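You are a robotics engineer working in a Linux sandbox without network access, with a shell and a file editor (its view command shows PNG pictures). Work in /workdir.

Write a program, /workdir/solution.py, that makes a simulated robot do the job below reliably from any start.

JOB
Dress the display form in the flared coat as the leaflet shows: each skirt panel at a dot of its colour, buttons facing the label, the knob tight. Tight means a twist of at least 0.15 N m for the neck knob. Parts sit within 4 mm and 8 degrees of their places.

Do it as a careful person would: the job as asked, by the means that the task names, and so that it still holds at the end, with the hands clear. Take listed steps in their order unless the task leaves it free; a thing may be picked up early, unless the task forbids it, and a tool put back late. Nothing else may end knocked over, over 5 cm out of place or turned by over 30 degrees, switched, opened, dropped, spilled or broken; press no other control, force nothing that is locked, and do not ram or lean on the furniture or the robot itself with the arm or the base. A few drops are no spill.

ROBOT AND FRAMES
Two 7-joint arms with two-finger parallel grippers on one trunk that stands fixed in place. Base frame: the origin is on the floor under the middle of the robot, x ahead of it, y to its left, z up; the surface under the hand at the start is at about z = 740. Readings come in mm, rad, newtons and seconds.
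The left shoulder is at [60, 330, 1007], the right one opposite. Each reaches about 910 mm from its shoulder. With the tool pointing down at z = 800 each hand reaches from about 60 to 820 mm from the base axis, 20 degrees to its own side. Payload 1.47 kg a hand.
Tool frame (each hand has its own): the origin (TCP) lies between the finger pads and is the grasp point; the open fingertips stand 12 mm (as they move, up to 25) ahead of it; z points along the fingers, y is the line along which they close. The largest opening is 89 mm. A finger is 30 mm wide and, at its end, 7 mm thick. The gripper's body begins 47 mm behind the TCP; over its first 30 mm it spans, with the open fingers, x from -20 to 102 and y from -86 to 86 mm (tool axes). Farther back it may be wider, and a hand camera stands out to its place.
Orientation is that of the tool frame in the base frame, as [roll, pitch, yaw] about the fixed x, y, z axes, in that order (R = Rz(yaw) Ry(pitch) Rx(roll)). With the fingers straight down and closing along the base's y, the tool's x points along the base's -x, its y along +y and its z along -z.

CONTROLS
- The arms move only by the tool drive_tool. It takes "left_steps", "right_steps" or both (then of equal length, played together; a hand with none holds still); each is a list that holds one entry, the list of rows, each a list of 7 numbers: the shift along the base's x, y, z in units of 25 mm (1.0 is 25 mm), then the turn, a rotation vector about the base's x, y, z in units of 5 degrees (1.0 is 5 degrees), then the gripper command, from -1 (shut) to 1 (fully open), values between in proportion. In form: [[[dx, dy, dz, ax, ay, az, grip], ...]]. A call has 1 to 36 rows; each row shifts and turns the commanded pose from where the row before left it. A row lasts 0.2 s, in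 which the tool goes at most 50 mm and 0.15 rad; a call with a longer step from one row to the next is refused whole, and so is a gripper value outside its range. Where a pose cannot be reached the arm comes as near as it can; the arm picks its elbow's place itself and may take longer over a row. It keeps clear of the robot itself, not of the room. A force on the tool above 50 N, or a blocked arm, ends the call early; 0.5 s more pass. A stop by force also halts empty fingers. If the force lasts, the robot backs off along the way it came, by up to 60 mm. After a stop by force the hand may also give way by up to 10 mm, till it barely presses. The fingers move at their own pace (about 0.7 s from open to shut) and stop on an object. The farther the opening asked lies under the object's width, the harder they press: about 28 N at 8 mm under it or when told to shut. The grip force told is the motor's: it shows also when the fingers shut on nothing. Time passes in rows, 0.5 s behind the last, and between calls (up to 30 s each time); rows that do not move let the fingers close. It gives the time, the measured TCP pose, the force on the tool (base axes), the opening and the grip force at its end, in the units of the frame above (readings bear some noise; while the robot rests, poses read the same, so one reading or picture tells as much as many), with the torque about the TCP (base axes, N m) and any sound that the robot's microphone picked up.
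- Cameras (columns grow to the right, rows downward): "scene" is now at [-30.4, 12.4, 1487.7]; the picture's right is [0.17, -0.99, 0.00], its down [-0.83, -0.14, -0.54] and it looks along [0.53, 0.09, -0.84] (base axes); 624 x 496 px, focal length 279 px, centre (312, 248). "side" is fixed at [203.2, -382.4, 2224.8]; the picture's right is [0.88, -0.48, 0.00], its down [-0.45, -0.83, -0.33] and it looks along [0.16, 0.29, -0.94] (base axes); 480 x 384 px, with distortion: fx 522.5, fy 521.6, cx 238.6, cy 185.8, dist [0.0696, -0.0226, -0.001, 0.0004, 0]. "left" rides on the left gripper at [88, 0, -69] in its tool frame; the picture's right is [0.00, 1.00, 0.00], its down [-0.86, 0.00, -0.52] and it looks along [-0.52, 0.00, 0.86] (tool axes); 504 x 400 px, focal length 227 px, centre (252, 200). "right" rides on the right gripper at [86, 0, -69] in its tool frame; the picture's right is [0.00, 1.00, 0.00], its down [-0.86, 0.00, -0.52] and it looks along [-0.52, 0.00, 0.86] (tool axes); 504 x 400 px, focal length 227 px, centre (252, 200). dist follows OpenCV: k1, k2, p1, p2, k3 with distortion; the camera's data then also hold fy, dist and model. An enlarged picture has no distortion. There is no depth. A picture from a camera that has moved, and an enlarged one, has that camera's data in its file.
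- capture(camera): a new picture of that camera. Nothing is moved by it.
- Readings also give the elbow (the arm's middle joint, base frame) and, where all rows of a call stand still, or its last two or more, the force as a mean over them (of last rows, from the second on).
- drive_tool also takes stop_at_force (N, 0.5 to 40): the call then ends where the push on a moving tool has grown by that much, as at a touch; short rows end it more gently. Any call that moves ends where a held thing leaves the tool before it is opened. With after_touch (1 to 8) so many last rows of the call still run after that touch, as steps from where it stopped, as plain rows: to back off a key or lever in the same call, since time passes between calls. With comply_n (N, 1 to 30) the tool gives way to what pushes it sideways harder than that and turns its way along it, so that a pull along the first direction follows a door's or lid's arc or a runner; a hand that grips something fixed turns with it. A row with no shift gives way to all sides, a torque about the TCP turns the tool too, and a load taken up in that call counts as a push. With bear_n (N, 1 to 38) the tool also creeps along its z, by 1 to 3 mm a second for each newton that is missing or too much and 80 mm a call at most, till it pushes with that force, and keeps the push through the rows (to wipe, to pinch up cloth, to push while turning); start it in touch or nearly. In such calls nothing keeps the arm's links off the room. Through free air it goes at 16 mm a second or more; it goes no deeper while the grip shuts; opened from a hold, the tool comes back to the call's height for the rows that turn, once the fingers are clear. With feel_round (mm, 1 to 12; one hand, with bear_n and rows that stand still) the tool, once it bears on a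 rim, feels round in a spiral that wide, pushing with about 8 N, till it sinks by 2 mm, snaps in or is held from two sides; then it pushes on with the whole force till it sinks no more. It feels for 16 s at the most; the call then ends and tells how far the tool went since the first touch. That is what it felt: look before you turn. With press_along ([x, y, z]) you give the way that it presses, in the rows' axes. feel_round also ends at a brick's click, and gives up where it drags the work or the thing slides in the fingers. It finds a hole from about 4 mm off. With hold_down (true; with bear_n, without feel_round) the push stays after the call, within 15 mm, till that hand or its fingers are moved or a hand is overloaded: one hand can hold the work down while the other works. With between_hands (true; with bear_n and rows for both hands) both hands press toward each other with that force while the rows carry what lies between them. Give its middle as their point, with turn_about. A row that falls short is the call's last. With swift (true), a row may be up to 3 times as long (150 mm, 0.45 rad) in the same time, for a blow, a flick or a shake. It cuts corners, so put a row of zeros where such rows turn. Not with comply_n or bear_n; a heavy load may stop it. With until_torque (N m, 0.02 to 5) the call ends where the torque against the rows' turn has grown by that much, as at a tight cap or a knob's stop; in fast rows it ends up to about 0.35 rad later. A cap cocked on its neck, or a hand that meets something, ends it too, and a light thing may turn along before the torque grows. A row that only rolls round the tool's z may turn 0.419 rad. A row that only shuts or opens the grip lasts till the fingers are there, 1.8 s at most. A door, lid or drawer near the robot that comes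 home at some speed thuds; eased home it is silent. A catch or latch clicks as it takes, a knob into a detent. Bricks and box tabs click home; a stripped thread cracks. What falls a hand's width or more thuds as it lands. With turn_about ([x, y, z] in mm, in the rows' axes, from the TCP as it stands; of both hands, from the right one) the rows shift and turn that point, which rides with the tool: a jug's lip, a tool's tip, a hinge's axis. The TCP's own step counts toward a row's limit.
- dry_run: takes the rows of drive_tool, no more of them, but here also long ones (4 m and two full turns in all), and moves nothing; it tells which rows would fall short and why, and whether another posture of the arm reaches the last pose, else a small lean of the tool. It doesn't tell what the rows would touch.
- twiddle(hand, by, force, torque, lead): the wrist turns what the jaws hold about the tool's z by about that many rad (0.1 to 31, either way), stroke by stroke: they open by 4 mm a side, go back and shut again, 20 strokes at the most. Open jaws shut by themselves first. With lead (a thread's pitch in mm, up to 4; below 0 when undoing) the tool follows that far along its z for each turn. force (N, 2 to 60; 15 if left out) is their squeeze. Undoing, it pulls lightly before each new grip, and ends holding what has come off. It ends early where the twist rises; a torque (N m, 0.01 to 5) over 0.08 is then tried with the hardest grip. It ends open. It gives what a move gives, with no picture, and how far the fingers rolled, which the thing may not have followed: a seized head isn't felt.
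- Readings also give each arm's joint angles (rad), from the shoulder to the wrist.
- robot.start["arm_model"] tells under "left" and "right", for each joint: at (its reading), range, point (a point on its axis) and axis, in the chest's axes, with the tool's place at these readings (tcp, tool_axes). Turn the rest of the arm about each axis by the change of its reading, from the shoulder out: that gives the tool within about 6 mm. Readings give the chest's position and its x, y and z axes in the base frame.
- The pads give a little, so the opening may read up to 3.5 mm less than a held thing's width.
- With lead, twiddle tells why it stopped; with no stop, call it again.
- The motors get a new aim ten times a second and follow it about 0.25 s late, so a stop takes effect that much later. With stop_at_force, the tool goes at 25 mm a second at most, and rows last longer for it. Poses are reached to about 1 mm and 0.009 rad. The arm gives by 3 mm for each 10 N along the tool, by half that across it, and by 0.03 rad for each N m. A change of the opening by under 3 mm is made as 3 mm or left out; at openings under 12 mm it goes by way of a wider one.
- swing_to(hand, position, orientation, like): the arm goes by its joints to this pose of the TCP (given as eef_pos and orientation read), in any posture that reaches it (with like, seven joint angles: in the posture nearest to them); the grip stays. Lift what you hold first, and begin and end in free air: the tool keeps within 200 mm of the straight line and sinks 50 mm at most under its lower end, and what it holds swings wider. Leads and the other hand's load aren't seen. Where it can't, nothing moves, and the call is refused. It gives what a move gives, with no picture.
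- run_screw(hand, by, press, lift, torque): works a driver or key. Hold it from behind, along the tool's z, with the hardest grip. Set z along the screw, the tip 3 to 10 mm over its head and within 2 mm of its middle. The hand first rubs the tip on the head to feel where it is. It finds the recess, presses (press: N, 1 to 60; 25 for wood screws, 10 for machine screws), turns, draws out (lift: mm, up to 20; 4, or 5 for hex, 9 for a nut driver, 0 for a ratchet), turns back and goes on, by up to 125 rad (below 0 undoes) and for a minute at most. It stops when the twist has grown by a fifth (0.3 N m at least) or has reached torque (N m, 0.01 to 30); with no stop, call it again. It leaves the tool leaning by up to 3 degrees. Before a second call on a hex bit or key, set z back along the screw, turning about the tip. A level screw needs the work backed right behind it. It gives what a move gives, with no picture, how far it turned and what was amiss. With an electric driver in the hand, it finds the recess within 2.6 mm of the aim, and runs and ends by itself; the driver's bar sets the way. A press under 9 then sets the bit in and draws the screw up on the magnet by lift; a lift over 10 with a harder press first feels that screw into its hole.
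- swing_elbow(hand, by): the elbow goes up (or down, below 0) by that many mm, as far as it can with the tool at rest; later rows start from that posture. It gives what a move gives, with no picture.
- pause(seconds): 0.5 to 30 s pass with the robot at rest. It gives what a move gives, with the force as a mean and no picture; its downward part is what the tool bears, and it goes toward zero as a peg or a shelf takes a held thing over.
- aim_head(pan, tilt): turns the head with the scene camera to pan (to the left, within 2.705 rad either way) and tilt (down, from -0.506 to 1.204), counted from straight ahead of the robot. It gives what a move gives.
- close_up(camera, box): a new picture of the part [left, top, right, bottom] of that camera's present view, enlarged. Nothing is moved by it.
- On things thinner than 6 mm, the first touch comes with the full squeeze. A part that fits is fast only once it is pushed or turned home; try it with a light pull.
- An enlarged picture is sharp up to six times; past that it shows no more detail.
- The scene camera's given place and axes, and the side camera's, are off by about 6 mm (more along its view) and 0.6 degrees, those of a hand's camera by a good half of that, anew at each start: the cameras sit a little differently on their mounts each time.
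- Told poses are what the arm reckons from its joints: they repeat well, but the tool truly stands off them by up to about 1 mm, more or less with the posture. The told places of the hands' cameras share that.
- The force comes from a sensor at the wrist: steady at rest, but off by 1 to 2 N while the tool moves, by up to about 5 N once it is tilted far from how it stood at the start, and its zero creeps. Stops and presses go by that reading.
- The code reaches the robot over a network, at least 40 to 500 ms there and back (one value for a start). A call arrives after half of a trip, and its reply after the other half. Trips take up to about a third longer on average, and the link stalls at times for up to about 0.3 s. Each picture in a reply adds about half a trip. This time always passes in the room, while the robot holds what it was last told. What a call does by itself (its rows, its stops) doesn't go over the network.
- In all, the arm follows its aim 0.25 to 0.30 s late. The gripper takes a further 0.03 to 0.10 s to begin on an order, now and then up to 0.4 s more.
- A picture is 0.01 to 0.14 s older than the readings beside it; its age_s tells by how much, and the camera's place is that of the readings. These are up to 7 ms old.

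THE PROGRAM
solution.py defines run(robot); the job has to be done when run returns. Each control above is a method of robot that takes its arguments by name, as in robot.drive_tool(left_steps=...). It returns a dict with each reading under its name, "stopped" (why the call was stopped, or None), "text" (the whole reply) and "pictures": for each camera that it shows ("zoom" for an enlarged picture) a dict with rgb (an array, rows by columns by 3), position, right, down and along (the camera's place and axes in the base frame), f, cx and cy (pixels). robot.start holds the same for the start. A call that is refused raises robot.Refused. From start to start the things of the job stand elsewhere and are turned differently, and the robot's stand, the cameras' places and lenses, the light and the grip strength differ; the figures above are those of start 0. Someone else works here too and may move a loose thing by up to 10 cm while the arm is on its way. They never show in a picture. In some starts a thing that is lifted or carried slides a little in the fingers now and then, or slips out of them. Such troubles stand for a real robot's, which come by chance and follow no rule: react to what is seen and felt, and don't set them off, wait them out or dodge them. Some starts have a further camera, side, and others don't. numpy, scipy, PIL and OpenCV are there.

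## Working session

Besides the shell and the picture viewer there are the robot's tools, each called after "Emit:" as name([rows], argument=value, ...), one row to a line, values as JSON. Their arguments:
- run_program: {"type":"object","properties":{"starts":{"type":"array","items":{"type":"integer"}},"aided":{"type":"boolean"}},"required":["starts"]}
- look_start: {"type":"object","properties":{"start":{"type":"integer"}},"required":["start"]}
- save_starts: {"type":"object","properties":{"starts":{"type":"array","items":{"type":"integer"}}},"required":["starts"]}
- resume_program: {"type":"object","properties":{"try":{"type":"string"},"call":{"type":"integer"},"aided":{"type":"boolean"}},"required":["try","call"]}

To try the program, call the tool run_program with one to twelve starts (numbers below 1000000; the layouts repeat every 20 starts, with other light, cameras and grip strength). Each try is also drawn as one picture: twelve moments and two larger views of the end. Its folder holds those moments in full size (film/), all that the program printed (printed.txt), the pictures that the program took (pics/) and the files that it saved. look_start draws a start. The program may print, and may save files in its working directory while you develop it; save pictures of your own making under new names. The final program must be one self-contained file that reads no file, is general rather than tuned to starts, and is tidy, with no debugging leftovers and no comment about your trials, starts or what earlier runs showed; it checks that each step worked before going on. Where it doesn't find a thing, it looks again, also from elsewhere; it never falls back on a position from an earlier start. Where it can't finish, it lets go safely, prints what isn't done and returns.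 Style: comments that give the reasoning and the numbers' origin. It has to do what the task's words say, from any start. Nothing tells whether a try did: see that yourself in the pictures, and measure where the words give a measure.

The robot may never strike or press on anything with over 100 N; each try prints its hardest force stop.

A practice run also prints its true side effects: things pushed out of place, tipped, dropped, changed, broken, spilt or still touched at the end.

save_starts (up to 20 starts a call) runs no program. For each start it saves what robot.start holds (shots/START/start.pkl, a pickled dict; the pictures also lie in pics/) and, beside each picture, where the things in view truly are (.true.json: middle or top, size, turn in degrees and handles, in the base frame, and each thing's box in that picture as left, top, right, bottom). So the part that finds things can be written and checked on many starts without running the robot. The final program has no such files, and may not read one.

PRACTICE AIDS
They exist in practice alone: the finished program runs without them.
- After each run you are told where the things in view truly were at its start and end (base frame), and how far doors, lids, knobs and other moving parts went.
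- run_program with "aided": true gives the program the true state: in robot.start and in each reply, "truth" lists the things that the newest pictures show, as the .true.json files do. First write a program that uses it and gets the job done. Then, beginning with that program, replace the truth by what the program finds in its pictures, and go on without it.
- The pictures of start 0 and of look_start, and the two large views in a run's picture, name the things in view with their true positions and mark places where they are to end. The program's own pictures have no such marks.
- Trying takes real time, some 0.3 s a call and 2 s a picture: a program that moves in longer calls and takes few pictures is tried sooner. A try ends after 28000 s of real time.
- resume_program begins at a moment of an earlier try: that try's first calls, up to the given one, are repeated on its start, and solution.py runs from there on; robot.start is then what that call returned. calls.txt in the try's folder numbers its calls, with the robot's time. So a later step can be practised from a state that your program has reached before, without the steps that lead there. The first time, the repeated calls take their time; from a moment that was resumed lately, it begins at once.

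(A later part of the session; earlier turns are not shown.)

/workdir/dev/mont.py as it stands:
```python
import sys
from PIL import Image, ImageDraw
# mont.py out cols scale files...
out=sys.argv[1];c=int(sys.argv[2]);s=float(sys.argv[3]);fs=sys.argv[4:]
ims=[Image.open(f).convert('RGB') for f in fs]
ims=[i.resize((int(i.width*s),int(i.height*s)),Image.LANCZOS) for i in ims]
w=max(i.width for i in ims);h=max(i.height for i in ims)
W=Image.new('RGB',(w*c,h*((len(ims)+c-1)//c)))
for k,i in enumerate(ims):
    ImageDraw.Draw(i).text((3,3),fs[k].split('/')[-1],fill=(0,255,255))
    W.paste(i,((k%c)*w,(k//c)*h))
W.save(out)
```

```bash
cd /workdir; cat src/d_arm.py; cat dev/mk.sh dev/explore.py dev/tools.py
```

```text
# ---------------------------------------------------------------------------------------------
# The arms: kinematics, clearance and motion
# ---------------------------------------------------------------------------------------------

def block(T, half):
    """An obstacle, given as its distance from points: a box about the pose T."""
    back = inv(T)

    def distance(points):
        out = np.abs(apply(back, points)) - half
        return np.linalg.norm(np.maximum(out, 0), axis=-1) + np.minimum(out.max(-1), 0)
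    return distance


def column(T, r0, r1, height):
    """An obstacle: a cone or cylinder that stands on the pose T."""
    back, slope = inv(T), height / np.hypot(height, r0 - r1)

    def distance(points):
        p = apply(back, points)
        side = (np.hypot(p[..., 0], p[..., 1]) - np.interp(p[..., 2], (0, height), (r0, r1))) * slope
        end = np.maximum(-p[..., 2], p[..., 2] - height)
        return np.hypot(np.maximum(side, 0), np.maximum(end, 0)) + np.minimum(np.maximum(side, end), 0)
    return distance


def clearance(balls, obstacles):
    """The least gap between balls (..., n, 4: centre and radius) and the obstacles."""
    least = np.full(balls.shape[:-2], 500.0)
    for distance in obstacles:
        least = np.minimum(least, (distance(balls[..., :3]) - balls[..., 3]).min(-1))
    return least


def ball_gap(a, b):
    d = np.linalg.norm(a[..., :, None, :3] - b[..., None, :, :3], axis=-1)
    return (d - a[..., :, None, 3] - b[..., None, :, 3]).min((-1, -2))


def carried(balls, R, p):
    centres = np.einsum("...ij,nj->...ni", R, balls[:, :3]) + p[..., None, :]
    return np.concatenate([centres, np.broadcast_to(balls[:, 3:], centres.shape[:-1] + (1,))], -1)


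def about(axis, angle):
    """Rotations about the y (1) or the z (2) axis for an array of angles."""
    i, j = (axis + 1) % 3, (axis + 2) % 3
    R = np.zeros(np.shape(angle) + (3, 3))
    R[..., axis, axis] = 1
    R[..., i, i] = R[..., j, j] = np.cos(angle)
    R[..., j, i], R[..., i, j] = np.sin(angle), -np.sin(angle)
    return R


OPEN = 89.0


def tip(width):
    """How far the fingertips stand ahead of the TCP. They ride on 55 mm cranks, which gives the
    12 mm (open) to 25 mm of the robot's description."""
    return np.sqrt(55.0 ** 2 - (width / 2 - 9.0) ** 2) - 30.0


def hand_balls(width):
    """Balls that cover the gripper, in the tool's axes; small ones at the fingers, which work close."""
    end, balls = tip(width), [(0, 0, -135, 42), (88, 0, -69, 22), (72, 0, -92, 16), (52, 0, -114, 16)]
    for s in (-1, 1):
        y = s * width / 2
        balls += [(0, s * 18, -108, 39), (0, s * 24, -80, 31), (0, s * 16, -64, 25),
                  (0, y + s * 26, end - 61, 18), (0, y + s * 13, end - 46, 17),
                  (0, y / 2 + s * 31, end / 2 - 76, 20)]
        balls += [(x, y + s * r, end - back, r) for x in (-12, -6, 0, 6, 12)
                  for back, r in ((3, 3.6), (9, 3.9), (16, 4.5), (24, 5.2), (32, 6))]
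    return np.array(balls, float)


class Arm:
    # The links at zero joint angles, as the arm model in robot.start gives them: shoulder to elbow,
    # elbow to wrist, wrist to TCP. The odd joints turn about z, the even ones about y.
    UPPER, FORE, HAND = np.array([[52.5, 0, 293], [-77.5, 0, 342.5], [-76, 0, 247]])
    FLIP = np.diag([-1.0, -1, 1])
    # Balls that cover the right arm's links, drawn from pictures; the left arm is its mirror image.
    BALLS = [np.array(b, float) for b in (
        [(0, -30, 100, 80), (0, 0, 170, 62), (25, 0, 235, 60), (52, 0, 293, 62)],
        [(0, -75, 0, 58), (-45, -60, 50, 60), (-77, -20, 110, 58), (-77, 0, 170, 52)],
        [(0, -5, -140, 50), (0, -42, -100, 42), (0, -70, -50, 38), (0, -60, 0, 46)],
        [(0, -5, 0, 48), (0, 18, 0, 44), (-40, 0, 5, 46), (-76, 0, 0, 46), (-76, 0, 35, 46), (-76, 0, 70, 43)])]

    def __init__(self, rig, name):
        self.rig, self.name = rig, name
        model = rig.now["arm_model"][name]
        self.side = 1 if name == "left" else -1
        self.shoulder = np.add(rig.now["chest position"], model["point"][0])
        self.limits = np.array(model["range"]).T
        self.signs = np.where(np.arange(7) % 2, 1.0, np.sign(model["axis"][0][2]))
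        self.order = OPEN               # the opening last asked for
        self.load = np.zeros((0, 4))    # balls round what the hand holds, in the tool's axes
        # The camera's mount, as the first picture tells it, good to some mm and 0.4 degrees.
        self.mount = Link(inv(self.tool) @ camera_pose(rig.now["pictures"][name]), (4.0, 0.007))

    def reading(self, what):
        return np.array(self.rig.now[f"{self.name}_{what}"], float)

    @property
    def tool(self):
        return pose(self.reading("eef_pos"), Rotation.from_euler("xyz", self.reading("orientation")).as_matrix())

    @property
    def q(self):
        return self.reading("joint angles")

    @property
    def width(self):
        return float(self.reading("width"))

    @property
    def other(self):
        return self.rig.arms["right" if self.name == "left" else "left"]

    # --- kinematics

    def frames(self, q):
        """For postures (..., 7): the axes after each joint, and elbow, wrist, TCP and tool axes."""
        q, R = np.asarray(q) * self.signs, [np.eye(3)]
        for j in range(7):
            R.append(R[-1] @ about(1 if j % 2 else 2, q[..., j]))
        elbow = self.shoulder + R[3] @ self.UPPER
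        wrist = elbow + R[4] @ self.FORE
        return R, elbow, wrist, wrist + R[6] @ self.HAND, R[7] @ self.FLIP

    def tool_at(self, q):
        return pose(*self.frames(q)[3:])

    def postures(self, T, step=0.025):
        """All postures that reach T. The last joint is stepped through its range. That fixes the
        wrist, its distance gives the elbow's angle, and the forearm has to be square to joint 6."""
        q7 = np.arange(*self.limits[:, 6], step)
        R6 = T[:3, :3] @ self.FLIP @ about(2, -q7)
        wrist = T[:3, 3] - R6 @ self.HAND - self.shoulder
        a, b, d = np.linalg.norm(self.UPPER), np.linalg.norm(self.FORE), np.linalg.norm(wrist, axis=1)
        bend = (d * d - a * a - b * b) / (2 * a * b)
        q7, R6, wrist, d, bend = (v[np.abs(bend) < 1] for v in (q7, R6, wrist, d, bend))
        q4 = np.arccos(bend) + np.arctan2(*self.UPPER[::2]) - np.arctan2(*self.FORE[::2])
        line = (about(1, -q4) @ self.UPPER + self.FORE) / d[:, None]
        u, axis6 = unit(wrist), R6[:, :, 1]
        part = np.sum(u * axis6, 1)
        across = unit(axis6 - part[:, None] * u)
        cos = -line[:, 2] * part / (line[:, 0] * np.sqrt(1.000001 - part ** 2))
        found = []
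        for way in (1, -1):
            m = cos[:, None] * across + way * np.sqrt(np.clip(1 - cos * cos, 0, 1))[:, None] * np.cross(u, across)
            z4, x4 = line[:, 2:] * u + line[:, :1] * m, line[:, :1] * u - line[:, 2:] * m
            R4 = np.stack([x4, np.cross(z4, x4), z4], -1)
            R3, M = R4 @ about(1, -q4), np.swapaxes(R4, 1, 2) @ R6
            for s in (1, -1):
                q = self.signs * np.column_stack([
                    np.arctan2(s * R3[:, 1, 2], s * R3[:, 0, 2]), s * np.arccos(np.clip(R3[:, 2, 2], -1, 1)),
                    np.arctan2(s * R3[:, 2, 1], -s * R3[:, 2, 0]), q4, np.arctan2(-M[:, 0, 1], M[:, 1, 1]),
                    np.arctan2(-M[:, 2, 0], M[:, 2, 2]), q7])
                found.append(q[(np.abs(cos) <= 1) & (self.slack(q) > 0.06)])
        return np.concatenate(found)

    def slack(self, q):
        return np.minimum(q - self.limits[0], self.limits[1] - q).min(-1)

    def link_balls(self, q):
        R, elbow, wrist, _, _ = self.frames(q)
        bases = (np.broadcast_to(self.shoulder, elbow.shape), elbow, wrist, wrist)
        return np.concatenate([carried(b * [1, -self.side, 1, 1], R[3 + i], bases[i])
                               for i, b in enumerate(self.BALLS)], -2)

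    def rough_balls(self, q):
        """The links and four balls for the hand: enough to keep the robot clear of itself."""
        hand = np.array([(0, 0, -110, 58), (88, 0, -69, 24), (0, 48, -35, 52), (0, -48, -35, 52)], float)
        _, _, _, p, R = self.frames(q)
        return np.concatenate([self.link_balls(q), carried(hand, R, p)], -2)

    def room_for_links(self, q, obstacles, other=True):
        """The least gap between the links and the room, or within the robot, for postures (n, 7)."""
        balls = self.rough_balls(q)
        trunk = [column(pose(self.shoulder - 300 * Z), 75, 90, 370)]
        mast = [column(shift(-45, 0, 700), 55, 55, 900), column(shift(-30, 0, 1400), 130, 130, 250)]
        gaps = [clearance(balls[:, :-4], obstacles), clearance(balls, mast), clearance(balls[:, 8:], trunk),
                ball_gap(balls[:, -4:], balls[:, :11]), ball_gap(balls[:, 12:], balls[:, :3])]
        if other:
            gaps.append(ball_gap(balls, self.other.rough_balls(self.other.q)) - 15)
        return np.min(gaps, 0)

    def best_postures(self, T, obstacles, near=None, other=True, count=1):
        """The most comfortable clear postures at T with their costs: far from the joints' limits and
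        from singular postures, the elbow up, and not far from the posture near."""
        q = self.postures(T)
        if not len(q):
            return []
        R, elbow, wrist, p, _ = self.frames(q)
        cost = (12 * np.clip(0.35 - self.slack(q), 0, 1) + 5 * np.clip(0.85 - q[:, 3], 0, 1)
                + np.clip(1150 - elbow[:, 2], 0, 500) / 120 + np.clip(200 - self.side * elbow[:, 1], 0, 500) / 100)
        if near is not None:
            cost += 0.25 * np.abs(q - near).sum(1)
        order = np.argsort(cost)
        order = np.r_[order[:24:2], order[24::max(1, len(q) // 30)]]
        q, cost = q[order], cost[order]
        joints = np.stack([R[j + 1][order][:, :, 1 if j % 2 else 2] for j in range(7)], 1)
        pivots = np.stack([np.broadcast_to(self.shoulder, (len(q), 3))] * 3
                          + [elbow[order], wrist[order], wrist[order], p[order]], 1)
        jacobian = np.concatenate([np.cross(joints, T[:3, 3] - pivots) / 300, joints], -1)
        room = self.room_for_links(q, obstacles, other)
        cost += 25 * np.clip(0.15 - np.linalg.svd(jacobian, compute_uv=False)[:, -1], 0, 1)
        cost += np.clip(45 - room, 0, 45) / 15
        chosen = []
        for i in np.argsort(cost):
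            if room[i] > 10 and all(np.abs(q[i] - c).max() > 0.7 for c, _ in chosen) and len(chosen) < count:
                chosen.append((q[i], cost[i]))
        return chosen

    def follow(self, q, T, obstacles, other=True):
        """The posture in which a straight move from q arrives at T, or None if it can't get there."""
        start = self.tool_at(q)
        distance, angle = gap(start, T)
        n = int(max(distance / 45, angle / 0.3)) + 1
        for i in range(1, n + 1):
            options = self.postures(between(start, T, i / n), 0.015)
            if not len(options):
                return None
            moved = np.linalg.norm(options - q, axis=1)
            q = options[moved.argmin()]
            if moved.min() > 0.75 or self.room_for_links(q[None], obstacles, other)[0] < 6:
                return None
        return q

    # --- motion

    def _way_is_clear(self, a, b, obstacles, margins):
        """margins: the gaps to keep for hand and links at a, on the way, and at b."""
        n = int(np.abs(b - a) @ [700, 700, 500, 550, 300, 320, 110] / 22) + 3
        q = a + np.linspace(0, 1, n)[:, None] * (b - a)
        _, _, _, p, R = self.frames(q)
        hand = carried(np.vstack([hand_balls(self.width), self.load]), R, p)
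        room = np.minimum(clearance(hand, obstacles), self.room_for_links(q, obstacles))
        from_a, from_b = (np.abs(q - end).sum(1) * 40 for end in (a, b))
        return np.all(room >= np.minimum(margins[1], np.minimum(margins[0] + from_a, margins[2] + from_b)))

    def route(self, goal, obstacles):
        """Postures that lead from here to the goal with 25 mm to spare, or None. The space above the
        table is free, so a point or two on the way, tried at random, is enough."""
        start, rng = self.q, np.random.default_rng(0)

        def room(q):
            _, _, _, p, R = self.frames(q[None])
            hand = carried(np.vstack([hand_balls(self.width), self.load]), R, p)
            return min(clearance(hand, obstacles)[0], self.room_for_links(q[None], obstacles)[0])

        first, last = room(start) - 2, room(goal) - 2
        if self._way_is_clear(start, goal, obstacles, (first, 25, last)):
            return [goal]
        from_start, to_goal = [], []
        for i in range(500):
            via = start + rng.uniform(-0.1, 1.1) * (goal - start) + rng.normal(size=7) * min(0.15 + i / 150, 1.0)
            if self.slack(via) < 0.15 or via[3] < 0.7 or room(via) < 50:
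                continue
            leaves = self._way_is_clear(start, via, obstacles, (first, 25, 25))
            arrives = self._way_is_clear(via, goal, obstacles, (25, 25, last))
            if leaves and arrives:
                return [via, goal]
            for a, b in [(via, b) for b in to_goal[-4:] if leaves] + [(a, via) for a in from_start[-4:] if arrives]:
                if self._way_is_clear(a, b, obstacles, (25, 25, 25)):
                    return [a, b, goal]
            from_start += [via] * bool(leaves)
            to_goal += [via] * bool(arrives)
        return None

    def swing(self, goal, obstacles):
        """Goes to a posture. swing_to chooses its own way once the joints' straight way strays or
        sinks too far, so the route is cut into legs that stay well inside those bounds."""
        route = self.route(goal, obstacles)
        if route is None:
            raise Failed(f"no clear way for the {self.name} arm")
        for end in route:
            left = 1.0
            while left > 0:
                start, share = self.q, 1.0
                while True:
                    p = self.frames(start + np.linspace(0, share, 15)[:, None] * (end - start))[3]
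                    strays = np.linalg.norm(p - np.linspace(p[0], p[-1], 15), axis=1).max()
                    if strays < 110 and p[:, 2].min() > min(p[0, 2], p[-1, 2]) - 25:
                        break
                    share *= 0.8
                share = 1.0 if share == 1 else 1 / np.ceil(1 / share)
                q = start + share * (end - start)
                T = self.tool_at(q)
                try:
                    reply = self.rig.call("swing_to", hand=self.name, position=T[:3, 3].tolist(), like=q.tolist(),
                                          orientation=Rotation.from_matrix(T[:3, :3]).as_euler("xyz").tolist())
                except self.rig.robot.Refused as refusal:
                    raise Failed(f"the {self.name} arm's swing was refused: {refusal}")
                if reply["stopped"] or np.abs(self.q - q).max() > 0.7:
                    raise Failed(f"the {self.name} arm's swing ended early: {reply['stopped']}")
                left = 1 - share

    def drive(self, steps, **options):
        """Plays steps (shift in mm, rotation vector in rad) at the opening last asked for."""
        rows = [[*(s[:3] / 25), *(s[3:] / (5 * DEG)), 2 * self.order / OPEN - 1] for s in np.array(steps, float)]
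        for i in range(0, len(rows), 36):
            reply = self.rig.call("drive_tool", **{f"{self.name}_steps": [np.array(rows[i:i + 36]).tolist()]}, **options)
            if reply["stopped"]:
                break
        return reply

    def move(self, T, speed=120.0, **options):
        """A straight move of the tool at about so many mm a second."""
        here = self.tool
        step = np.r_[T[:3, 3] - here[:3, 3], rotvec(T[:3, :3] @ here[:3, :3].T)]
        n = int(max(np.linalg.norm(step[:3]) / (0.2 * speed), np.linalg.norm(step[3:]) / 0.12)) + 1
        return self.drive([step / n] * n, **options)

    def grip(self, width):
        self.order = float(np.clip(width, 0, OPEN))
        self.drive([np.zeros(6)])
        return self.width


def camera_pose(picture):
    return pose(picture["position"], axes(picture["along"], picture["right"]))


class Rig:
    """The robot with its newest readings."""

    def __init__(self, robot):
        self.robot, self.now = robot, dict(robot.start)
        self.arms = {name: Arm(self, name) for name in HANDS}

    def call(self, control, **arguments):
        reply = getattr(self.robot, control)(**arguments)
        self.now.update(reply)
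        return reply
#!/bin/bash
# mk.sh letters tail-file...
cd /workdir; L=$1; shift
: > solution.py
for f in src/*.py; do b=$(basename $f); if [[ $L == *${b:0:1}* ]]; then cat $f >> solution.py; printf '\n\n' >> solution.py; fi; done
cat "$@" >> solution.py
import pickle
from PIL import Image
np.set_printoptions(precision=2,suppress=True,linewidth=170)
def xsave(rig,p,name):
    p=dict(p);p['st']={k:v for k,v in rig.now.items() if k not in('pictures','truth','arm_model')}
    Image.fromarray(p['rgb']).save(name+'.png');pickle.dump(p,open(name+'.pkl','wb'))
def xcap(rig,h,name,P=None,half=None):
    if P is None: p=rig.call('capture',camera=h)['pictures'][h]
    else:
        a=rig.arms[h];c=apply(inv(a.tool@a.mount.T),P);u=227.3*c[:2]/c[2]+[252,200];r=max(42,227.3*half/c[2])
        bx=np.clip([u[0]-r,u[1]-r*.794,u[0]+r,u[1]+r*.794],0,[504,400,504,400])
        p=rig.call('close_up',camera=h,box=[int(b) for b in bx])['pictures']['zoom']
    xsave(rig,p,name);return p
def xview(rig,h,P,dist,az,el,obs,rolls=range(0,360,30)):
    a=rig.arms[h];n=heading(az*DEG,el*DEG);best=None
    for r in rolls:
        C=pose(np.array(P)+dist*n,axes(-n,np.cross(Z+[1e-3,0,0],n)))@turn(Z,r*DEG);T=C@inv(a.mount.T)
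        if clearance(carried(np.vstack([hand_balls(a.width),a.load]),T[:3,:3],T[:3,3]),obs)<15:continue
        for q,c in a.best_postures(T,obs,a.q):
            if best is None or c<best[1]:best=(q,c)
    if best is None:print('no view',h,P,az,el);return False
    try:a.swing(best[0],obs)
    except Failed as e:print('FAILED',e);return False
    return True
def xobs(F,extra=()):
    F=np.array([*F,749.])
    return [lambda p:p[...,2]-765,column(pose(F),100,27,150),column(pose(F),10,10,272),block(pose(F+[60,365,60]),np.array([15,60,60])),
      block(pose(F+[310,0,100]),np.array([140,260,130])),column(pose(F+[250,430,0]),110,110,120),*extra]
import pickle,glob,sys,numpy as np,cv2
from PIL import Image
np.set_printoptions(precision=3,suppress=True,linewidth=170)
def load_src(G,names):
    for f in sorted(glob.glob('/workdir/src/*.py')):
        if f.split('/')[-1][0] in names: exec(compile(open(f).read(),f,'exec'),G)
load_src(globals(),'ab')
A=np.arcsin(0.5176)
def mount(x=87): return pose((x,0,-69),np.column_stack([[0,1,0],[-np.cos(A),0,-np.sin(A)],[-np.sin(A),0,np.cos(A)]]))
def tool_of(st,h): return pose(st[h+'_eef_pos'],Rotation.from_euler('xyz',st[h+'_orientation']).as_matrix())
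def draw(view,bodies,scale=1,step=3,crop=None):
    im=cv2.resize(view.rgb,None,fx=scale,fy=scale,interpolation=cv2.INTER_CUBIC)
    for b,col in zip(bodies,[(0,255,255),(255,0,255),(0,255,0),(255,255,0)]*9):
        for u in view.outline(b,step)[3]:
            x,y=np.round((u+.5)*scale-.5).astype(int);im[y,x]=col
            if scale>1.5: im[y:y+2,x:x+2]=col
    return im
def montage(ims,cols,out='/tmp/a.png',labels=None):
    w=max(i.shape[1] for i in ims);h=max(i.shape[0] for i in ims)
    W=np.zeros((h*((len(ims)+cols-1)//cols),w*cols,3),np.uint8)
    for k,i in enumerate(ims):
        y,x=(k//cols)*h,(k%cols)*w;W[y:y+i.shape[0],x:x+i.shape[1]]=i
        if labels: cv2.putText(W,str(labels[k]),(x+3,y+12),0,.42,(0,255,255),1)
    Image.fromarray(W).save(out)
def shapefit(maker,P,free,pairs,reaches=(8,6,4,3,2,2,2),step=4,sig=2.0,extra=()):
    """joint fit of shape numbers and links; pairs (view, body) whose body.shape is remade by maker(P)"""
    allp=list(pairs)+list(extra)
    links=list({id(k):k for v,b in allp for k in v.links+b.links if k.sigma is not None}.values())
    col={id(k):6*i for i,k in enumerate(links)};n0=6*len(links);P0=dict(P)
    firm=np.concatenate([k.sigma for k in links]+[np.full(len(free),sig)])**-2.
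    for reach in reaches:
        S=maker(P)
        for v,b in pairs:b.shape=S
        M=[]
        for v,b in allp:
            ids,al,pts,px,nr=v.outline(b,step);M.append((ids,al,nr,*v.edges_near(px,nr,reach)) if len(ids) else None)
        for cut in(1.5*reach,reach,.8*reach):
            S=maker(P);dE=[]
            for v,b in pairs:b.shape=S
            for k in free:
                Q=dict(P);Q[k]+=.01;dE.append((maker(Q).edges[:,:6]-S.edges[:,:6])/.01)
            H=np.diag(firm);g=-firm*np.concatenate([twist(inv(k.prior)@k.T) for k in links]+[[P[k]-P0[k] for k in free]]);rep=[]
            for j,((v,b),m) in enumerate(zip(allp,M)):
                if m is None:continue
                ids,al,nr,found,wt=m;e=b.shape.edges;pts=e[ids,:3]+al[:,None]*(e[ids,3:6]-e[ids,:3])
                W=apply(b.T,pts);c=apply(inv(v.T),W);miss=np.sum((found-v.project(W))*nr,1)
                sl=(np.column_stack([nr,-np.sum(nr*c[:,:2],1)/c[:,2]])*v.f/c[:,2:])@v.T[:3,:3].T
                J=np.zeros((len(pts),len(g)))
                for sign,ls in((1,b.links),(-1,v.links)):
                    F=np.eye(4)
                    for k in ls:
                        F=F@k.T
                        if k.sigma is not None:
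                            s=sign*sl@F[:3,:3];J[:,col[id(k)]:col[id(k)]+6]+=np.hstack([s,np.cross(apply(inv(F),W),s)])
                if j<len(pairs):
                    for i,d in enumerate(dE):J[:,n0+i]=np.sum((sl@b.T[:3,:3])*(d[ids,:3]*(1-al[:,None])+d[ids,3:]*al[:,None]),1)
                w=wt*np.clip(1-(miss/cut)**2,0,1)**2/.7**2;H+=J.T@(J*w[:,None]);g+=J.T@(w*miss);rep.append(np.mean((abs(miss)<1.3)&(wt>.3)))
            d=np.linalg.solve(H,g)
            for k,x in zip(links,d[:n0].reshape(-1,6)):k.T=k.T@pose(x[:3],spin(x[3:]))
            for k,x in zip(free,d[n0:]):P[k]+=x
    S=maker(P)
    for v,b in pairs:b.shape=S
    sd=np.sqrt(np.diag(np.linalg.inv(H)))[n0:]
    print(' '.join(f'{k}={P[k]:.2f}({s:.2f})' for k,s in zip(free,sd)));print('share',np.round(rep,2))
    return P
load_src(globals(),'d')
HE0={'left':mount()@pose((-.96,4.7,-3.2),spin(np.array([-2,-2,1])/1000)),'right':mount()@pose((.48,.36,-7.6),spin(np.array([6,-2,2])/1000))}
def lv(run,name,h,he,sig=(.5,.0015)):
    p=pickle.load(open(f'/workdir/runs/{run}/{name}.pkl','rb'));v=View(p,[Link(tool_of(p['st'],h),sig),he[h]]);v.st=p['st'];return v
def circles(im,v,balls,s=1,col=(0,255,255)):
    for b in balls:
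        c,r=b[:3],b[3];a=np.linspace(0,6.3,40);R=axes(unit(c-v.T[:3,3]),Z+.1);pts=c+r*(np.outer(np.cos(a),R[:,0])+np.outer(np.sin(a),R[:,1]))
        cv2.polylines(im,[(v.project(pts)*s).round().astype(np.int32)],False,col,1)
```

```bash
cd /workdir; cat dev/fitform.py dev/fitparts.py dev/t1.py; ls runs/006_start0 runs/005_start0; cat shots/0/pics/000_scene.true.json | head -c 2500
```

```text
exec(open('/workdir/dev/tools.py').read())
def form(p):
    s=Shape();c=np.cos(np.pi/10)
    s.loft(ring(p['rb'],-p['hb'],n=48),ring(p['rb'],-p['cb'],n=48),ring(p['rb']-p['cb'],0,n=48))
    s.loft(ring(p['r0']/c,0,n=10,phase=np.pi/10),ring(p['r1']/c,p['h'],n=10,phase=np.pi/10))
    for k in range(10):
        a=36*DEG*k;at=p['rp']*heading(a)[:2]
        s.loft(ring(p['pr'],p['h'],at=at,n=16),ring(p['pr'],p['h']+p['p1'],at=at,n=16),ring(p['pt'],p['h']+p['p2'],at=at,n=16),hide=(0,1))
        s.line(ring(p['dr'],p['dz'],at=p['rd']*heading(a+p['da']*DEG)[:2],n=16),Z)
    a,b=p['px'],p['py']
    s.loft(rectangle(-a,a,-b,b,p['h']),rectangle(-a,a,-b,b,p['h2']),rectangle(-p['qx'],p['qx'],-p['qy'],p['qy'],p['h3']))
    s.loft(ring(p['sr'],p['h3'],n=16),ring(p['sr'],p['h4']-1,n=16),ring(p['sr']-1,p['h4'],n=16),hide=(0,1))
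    return s
P=dict(rb=100,hb=16,cb=2.,r0=80.5,r1=27,h=125,rp=19.5,pr=1.5,p1=5.7,p2=8,pt=.6,dr=4,dz=.3,rd=93,da=8.64,px=3.5,py=6,qx=2.3,qy=4.8,h2=231,h3=236,sr=2.8,h4=255.)
he={'left':Link(mount()@pose((-.15,4.7,-4.1),spin(np.array([-2.9,-3.5,5.6])/1000)),(3,.01)),'right':Link(mount()@pose((3,1.5,-8.4),spin(np.array([8,-8.9,4])/1000)),(3,.01))}
FL=Link(pose((510.2,110,765),spin(Z*np.pi)),(3,3,3,1e-4,1e-4,.01));body=Body(form(P),FL)
V={}
for h,N in(('left',[0,1,2,3,4,5,6,7,8,10]),('right',[0,1,2,3])):
    for i in N:
        for k in('base','top','tip'):
            try:p=pickle.load(open(f'/workdir/runs/004_start0/{h}{i}{k}.pkl','rb'))
            except:continue
            if k=='base':tl=Link(tool_of(p['st'],h),(.5,.0015))
            V[f'{h}{i}{k}']=View(p,[tl,he[h]])
if __name__=='__main__':
    import time;t=time.time()
    pairs=[(v,body) for v in V.values()]
    fit([p for n,p in zip(V,pairs) if 'base' in n],(10,8,6,4,3));shapefit(form,P,[k for k in P if k not in('dz',)],pairs,reaches=(5,4,4,3,2,2,2),step=5);print(time.time()-t,FL.T[:3,3],yaw_of(FL.T))
    for h in he:print(h,twist(inv(mount())@he[h].T))
    for n,v in V.items():
        if 'base' in n:print(n,twist(inv(v.links[0].prior)@v.links[0].T)*[1,1,1,1e3,1e3,1e3])
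    N=['left1base','left10base','left6base','left10top','left1top','left10tip']
    montage([draw(V[n],[body],1.2) for n in N],3)
exec(open('/workdir/dev/tools.py').read())
he={h:Link(HE0[h]) for h in HANDS};RUN='006_start0'
K=53/125
def panel(p):
    s=Shape()
    def sect(z,o0,o1,w): return rectangle(7.5-K*z+o0,7.5-K*z+o1,-w,w,z)
    wid=lambda z:p['w0']+(p['w1']-p['w0'])*(z-p['zt'])/(p['zb']-p['zt'])
    s.loft(sect(p['zt'],p['g'],p['t'],p['w0']),sect(p['zb'],p['g'],p['t'],p['w1']),hide=(0,))
    s.loft(sect(p['zr'],p['t'],p['h0'],p['wr']),sect(p['zb'],p['t'],p['h1'],p['wr']))
    tab=lambda z:np.array([[p['xa'],-p['wa'],z],[p['xb'],-p['wb'],z],[p['xb'],p['wb'],z],[p['xa'],p['wa'],z]])
    s.loft(tab(0),tab(p['tt']))
    s.line(ring(p['rh'],p['tt'],n=20),Z)
    N=(1,0,K)
    for k in('s1','s2','s3'):
        z=p[k];x=7.5-K*z;w=wid(z);h=p['h0']+(p['h1']-p['h0'])*(z-p['zr'])/(p['zb']-p['zr'])
        s.line([(x+h,-p['wr'],z),(x+h,p['wr'],z)],N,False)
        for g in(-1,1):
            s.line([(x+p['t'],g*p['wr'],z),(x+p['t'],g*w,z)],N,False);s.line([(x+p['t'],g*p['wr'],z),(x+h,g*p['wr'],z)],g*Y,False)
    return s
if 'p' in sys.argv:
    P=dict(zt=0,zb=-121,g=.2,t=2.2,w0=8.4,w1=25,zr=-14,h0=12,h1=12.5,wr=5,xa=-4.5,wa=4.6,xb=9.3,wb=8.6,tt=2,rh=2.2,s1=-108,s2=-104,s3=-101)
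    T=pose((358,-103,755),spin(-Z*np.pi/2)@spin(-Y*62*DEG))@shift(-33.5,0,59.5)
    b=Body(panel(P),Link(T,(3,.05)));N=[f'pan{i}' for i in range(7)]+['tab0','tab1','tab2'];V=[lv(RUN,n,'right',he) for n in N]
    pairs=[(v,b) for v in V]
    if 'f' in sys.argv:
        fit(pairs[:7],(8,6,4))
        shapefit(panel,P,[k for k in P if k not in('zt',)],pairs[:7],reaches=(8,6,4,3,3))
        shapefit(panel,P,[k for k in P if k not in('zt',)],pairs,reaches=(8,6,4,3,3,2,2));print(b.T)
    montage([draw(V[i],[b],1.2) for i in(0,1,3,5,7,8)],3)
ZS=[0,15,30,45,55,65,75]
def bodice(p):
    s=Shape();rings=[ring(p[f'a{i}'],z,p[f'b{i}']) for i,z in enumerate(ZS)]+[ring(p['at'],p['zt'],p['bt'])]
    s.loft(*rings,hide=range(1,len(ZS)))
    s.loft(ring(p['rn'],p['zt']),ring(p['rn'],100-p['cn']),ring(p['rn']-p['cn'],100))
    s.line(rectangle(-p['bx'],p['bx'],-p['by'],p['by'],100),Z)
    for g in(-1,1):
        s.line(rectangle(-p['sx'],p['sx'],g*p['sc']-p['sy'],g*p['sc']+p['sy'],p['zt']),Z)
        s.line([(r[0,0]+p['po'],g*p['pw'],r[0,2]) for r in rings],X,False)
    return s
if 'b' in sys.argv:
    P=dict(zt=84,at=13.5,bt=38.5,rn=11,cn=1,bx=4.1,by=6.6,sx=4.3,sy=1.7,sc=31,pw=5,po=.3)
    for i,(a,c) in enumerate([(22,26),(23,28.5),(24.5,32),(26,35),(26,37),(23.5,39),(19,40)]):P[f'a{i}']=a;P[f'b{i}']=c
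    b=Body(bodice(P),Link(pose((335.5,472,749),spin(Z*2*DEG)),(3,3,.3,.002,.002,.05)));N=[f'bod{i}' for i in range(6)]+['bodtop0','bodtop1'];V=[lv(RUN,n,'left',he) for n in N]
    pairs=[(v,b) for v in V]
    if 'f' in sys.argv:
        fit(pairs[:6],(8,6,4))
        shapefit(bodice,P,list(P),pairs[:6],reaches=(10,8,6,4,3,3))
        shapefit(bodice,P,list(P),pairs,reaches=(8,6,4,3,3,2,2));print(b.T)
    montage([draw(V[i],[b],1.2) for i in(1,2,3,5,6,7)],3)
def sleeve(p):
    s=Shape();c=p['c']
    def rr(i,z):
        x0,x1,w=p['x0']+i,p['x1'],p['w']-i;k=1.5
        return np.array([[x0+k,-w,z],[x1,-w,z],[x1,w,z],[x0+k,w,z],[x0,w-k,z],[x0,k-w,z]])
    s.loft(rr(0,0),rr(0,p['h']-c),rr(c,p['h']),hide=(1,))
    T=shift(p['tx'],0,0)@turn(Y,-p['an']*DEG)
    s.loft(ring(p['r0'],p['z0'],n=24),ring(p['r1'],p['z1'],n=24),T=T)
    s.loft(ring(p['r2'],p['z1'],n=24),ring(p['r3'],p['z2'],n=24),T=T)
    return s
if 's' in sys.argv:
    P=dict(x0=-6,x1=21,w=9.3,h=6,c=1,tx=23,an=8,r0=10.5,z0=2,r1=9,z1=-84,r2=8.6,r3=8.4,z2=-94)
    b=[Body(sleeve(P),Link(pose((570,475+g*14,860.5),spin(Z*g*np.pi/2)),(2,2,.5,.01,.02,.02))) for g in(1,-1)];N=[f'slv{i}' for i in(0,2,3,4)];V=[lv(RUN,n,'left',he) for n in N]
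    st=Body(Shape().box(-12,12,-22,22,0,111.5),shift(570,475,749))
    for v in V:v.blockers=[st,*b]
    pairs=[(v,c) for v in V for c in b]
    if 'f' in sys.argv:
        shapefit(sleeve,P,[k for k in P if k not in('x1',)],pairs,reaches=(10,8,6,4,3,3,2,2));print(b[0].T,b[1].T)
    montage([draw(V[i],b+[st],1.4) for i in range(4)],2)
def run(robot):
    rig=Rig(robot);L=rig.arms['left'];R=rig.arms['right']
    obs=xobs((510,110),[column(shift(337,472,749),45,45,100)])
    D=axes(-Z,-X);P=np.array([330,130,1120.])
    R.move(pose((300,-350,1130),D));L.move(pose(P,D))
    xview(rig,'right',P+[0,0,40],300,-90,-10,obs)
    for i,(yaw,w) in enumerate([(0,89),(45,89),(90,89),(90,45),(90,11),(180,11)]):
        L.move(pose(P,spin(Z*yaw*DEG)@D));L.grip(w)
        xcap(rig,'right',f'g{i}',P+[0,0,70],170);xcap(rig,'right',f'gz{i}',P+[0,0,5],75)
        if i in(2,3,4): xcap(rig,'left',f'own{i}')
    print(robot.capture(camera='left').keys())
    L.grip(89);R.move(shift(0,-150,0)@R.tool)
    def views(h,name,P,half,L):
        for i,(d,az,el) in enumerate(L):
            if xview(rig,h,P,d,az,el,obs):xcap(rig,h,f'{name}{i}',P,half)
    views('left','bod',(337,472,800),75,[(230,0,88),(230,0,30),(230,-90,25),(230,-45,50),(230,180,50),(230,-135,20),(230,-20,15)])
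    views('left','bodtop',(337,472,840),42,[(180,0,88),(180,-90,50)])
    views('left','slv',(570,475,815),85,[(230,180,80),(230,180,15),(230,140,35),(230,220,40),(250,-100,35)])
    views('left','red',(424,323,755),80,[(200,180,85),(200,-100,45)])
    L.swing(L.best_postures(pose((300,400,1100),D),obs,L.q)[0][0],obs)
    views('right','pan',(358,-103,755),80,[(200,180,88),(200,180,45),(200,180,25),(200,100,40),(200,-90,45),(200,140,30),(200,-140,30)])
    views('right','tab',(358,-42,755),25,[(160,120,35),(160,180,25),(160,-90,70)])
    views('right','knob',(645,-265,760),60,[(180,180,75),(180,180,30),(180,130,35)])
    views('right','disc',(530,-305,755),30,[(160,180,85),(160,180,30),(160,-90,40)])
    views('right','belt',(320,-313,755),45,[(160,180,85),(160,90,30),(160,-90,40)])
    R.swing(R.best_postures(pose((300,-400,1100),D),obs,R.q)[0][0],obs)
runs/005_start0:
calls.txt
film
film.png
pics
printed.txt
solution.py

runs/006_start0:
belt0.pkl
belt0.png
belt1.pkl
belt1.png
belt2.pkl
belt2.png
bod0.pkl
bod0.png
bod1.pkl
bod1.png
bod2.pkl
bod2.png
bod3.pkl
bod3.png
bod4.pkl
bod4.png
bod5.pkl
bod5.png
bodtop0.pkl
bodtop0.png
bodtop1.pkl
bodtop1.png
calls.txt
disc0.pkl
disc0.png
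disc1.pkl
disc1.png
disc2.pkl
disc2.png
film
film.png
g0.pkl
g0.png
g1.pkl
g1.png
g2.pkl
g2.png
g3.pkl
g3.png
g4.pkl
g4.png
g5.pkl
g5.png
gz0.pkl
gz0.png
gz1.pkl
gz1.png
gz2.pkl
gz2.png
gz3.pkl
gz3.png
gz4.pkl
gz4.png
gz5.pkl
gz5.png
knob0.pkl
knob0.png
knob1.pkl
knob1.png
knob2.pkl
knob2.png
own2.pkl
own2.png
own3.pkl
own3.png
own4.pkl
own4.png
pan0.pkl
pan0.png
pan1.pkl
pan1.png
pan2.pkl
pan2.png
pan3.pkl
pan3.png
pan4.pkl
pan4.png
pan5.pkl
pan5.png
pan6.pkl
pan6.png
pics
printed.txt
red0.pkl
red0.png
red1.pkl
red1.png
slv0.pkl
slv0.png
slv2.pkl
slv2.png
slv3.pkl
slv3.png
slv4.pkl
slv4.png
solution.py
tab0.pkl
tab0.png
tab1.pkl
tab1.png
tab2.pkl
tab2.png
{"time_s": 0.0, "things": [{"name": "skirt panel", "centre": [358.0, 323.0, 755.0], "size": [50.0, 76.0, 123.0], "yaw": 180.0, "tilt": 62, "foot_top_z": [692.0, 817.0], "box": [210, 253, 257, 268]}, {"name": "skirt panel", "centre": [424.0, 323.0, 755.0], "size": [50.0, 76.0, 123.0], "yaw": 180.0, "tilt": 62, "foot_top_z": [692.0, 817.0], "box": [218, 236, 263, 250]}, {"name": "skirt panel", "centre": [490.0, 323.0, 755.0], "size": [50.0, 76.0, 123.0], "yaw": 180.0, "tilt": 62, "foot_top_z": [692.0, 817.0], "box": [225, 220, 268, 233]}, {"name": "skirt panel", "centre": [556.0, 323.0, 755.0], "size": [50.0, 76.0, 123.0], "yaw": 180.0, "tilt": 62, "foot_top_z": [692.0, 817.0], "box": [232, 205, 274, 217]}, {"name": "skirt panel", "centre": [622.0, 323.0, 755.0], "size": [50.0, 76.0, 123.0], "yaw": 180.0, "tilt": 62, "foot_top_z": [692.0, 817.0], "box": [238, 193, 278, 203]}, {"name": "skirt panel", "centre": [358.0, -103.0, 755.0], "size": [50.0, 76.0, 123.0], "yaw": 0.0, "tilt": 62, "foot_top_z": [692.0, 817.0], "box": [350, 277, 401, 297]}, {"name": "skirt panel", "centre": [424.0, -103.0, 755.0], "size": [50.0, 76.0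, 123.0], "yaw": 0.0, "tilt": 62, "foot_top_z": [692.0, 817.0], "box": [352, 258, 401, 277]}, {"name": "skirt panel", "centre": [490.0, -103.0, 755.0], "size": [50.0, 76.0, 123.0], "yaw": 0.0, "tilt": 62, "foot_top_z": [692.0, 817.0], "box": [354, 240, 401, 258]}, {"name": "skirt panel", "centre": [556.0, -103.0, 755.0], "size": [50.0, 76.0, 123.0], "yaw": 0.0, "tilt": 62, "foot_top_z": [692.0, 817.0], "box": [356, 224, 401, 241]}, {"name": "skirt panel", "centre": [622.0, -103.0, 755.0], "size": [50.0, 76.0, 123.0], "yaw": 0.0, "tilt": 62, "foot_top_z": [692.0, 817.0], "box": [358, 209, 401, 225]}, {"name": "coat sleeve", "centre": [570.0, 507.0, 816.0], "size": [52.0, 21.0, 102.0], "yaw": 90.0, "tilt": 1, "foot_top_z": [764.0, 867.0], "box": [188, 177, 200, 201]}, {"name": "coat sleeve", "centre": [570.0, 443.0, 816.0], "size": [52.0, 21.0, 102.0], "yaw": -90.0, "tilt": 1, "foot_top_z": [764.0, 867.0], "box": [202, 178, 226, 205]}, {"name": "waist belt", "centre": [320.0, -313.0, 754.0], "size": [58.0, 58.0, 12.0], "yaw": -35.0, "tilt": 17, "foot_top_z": [737.0, 771.0], "box": [440, 299, 463, 320]}, {"name": "coat bodice", "centre": [337.0, 472.0, 799.0], "size": [80.0, 55.0, 100.0], "yaw": 92.0, "tilt": 0, "foot_top_z": [749.0, 849.0], "box": [160, 240, 194, 268]}, {"name": "stand collar", "centre": [644.0, -308.0, 755.0], "size": [32.0, 32
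```

View /workdir/start0/pics/000_scene.png

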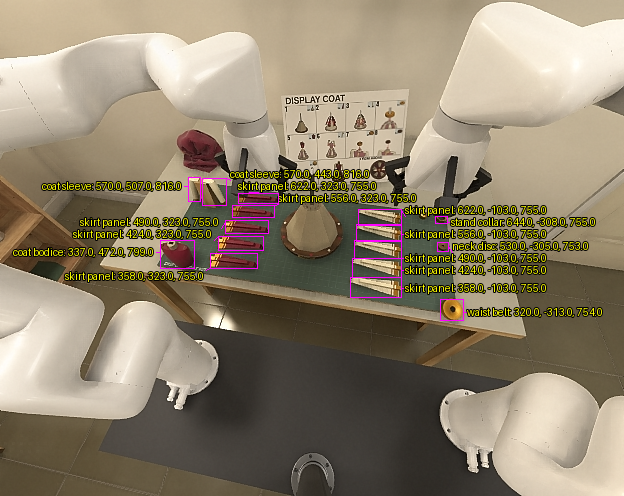

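```bash
cd /workdir/runs/006_start0; python ../../dev/mont.py /tmp/a.png 3 1.0 knob0.png knob1.png knob2.png disc0.png disc1.png disc2.png belt0.png belt1.png belt2.png
```

```text
(no output)
```

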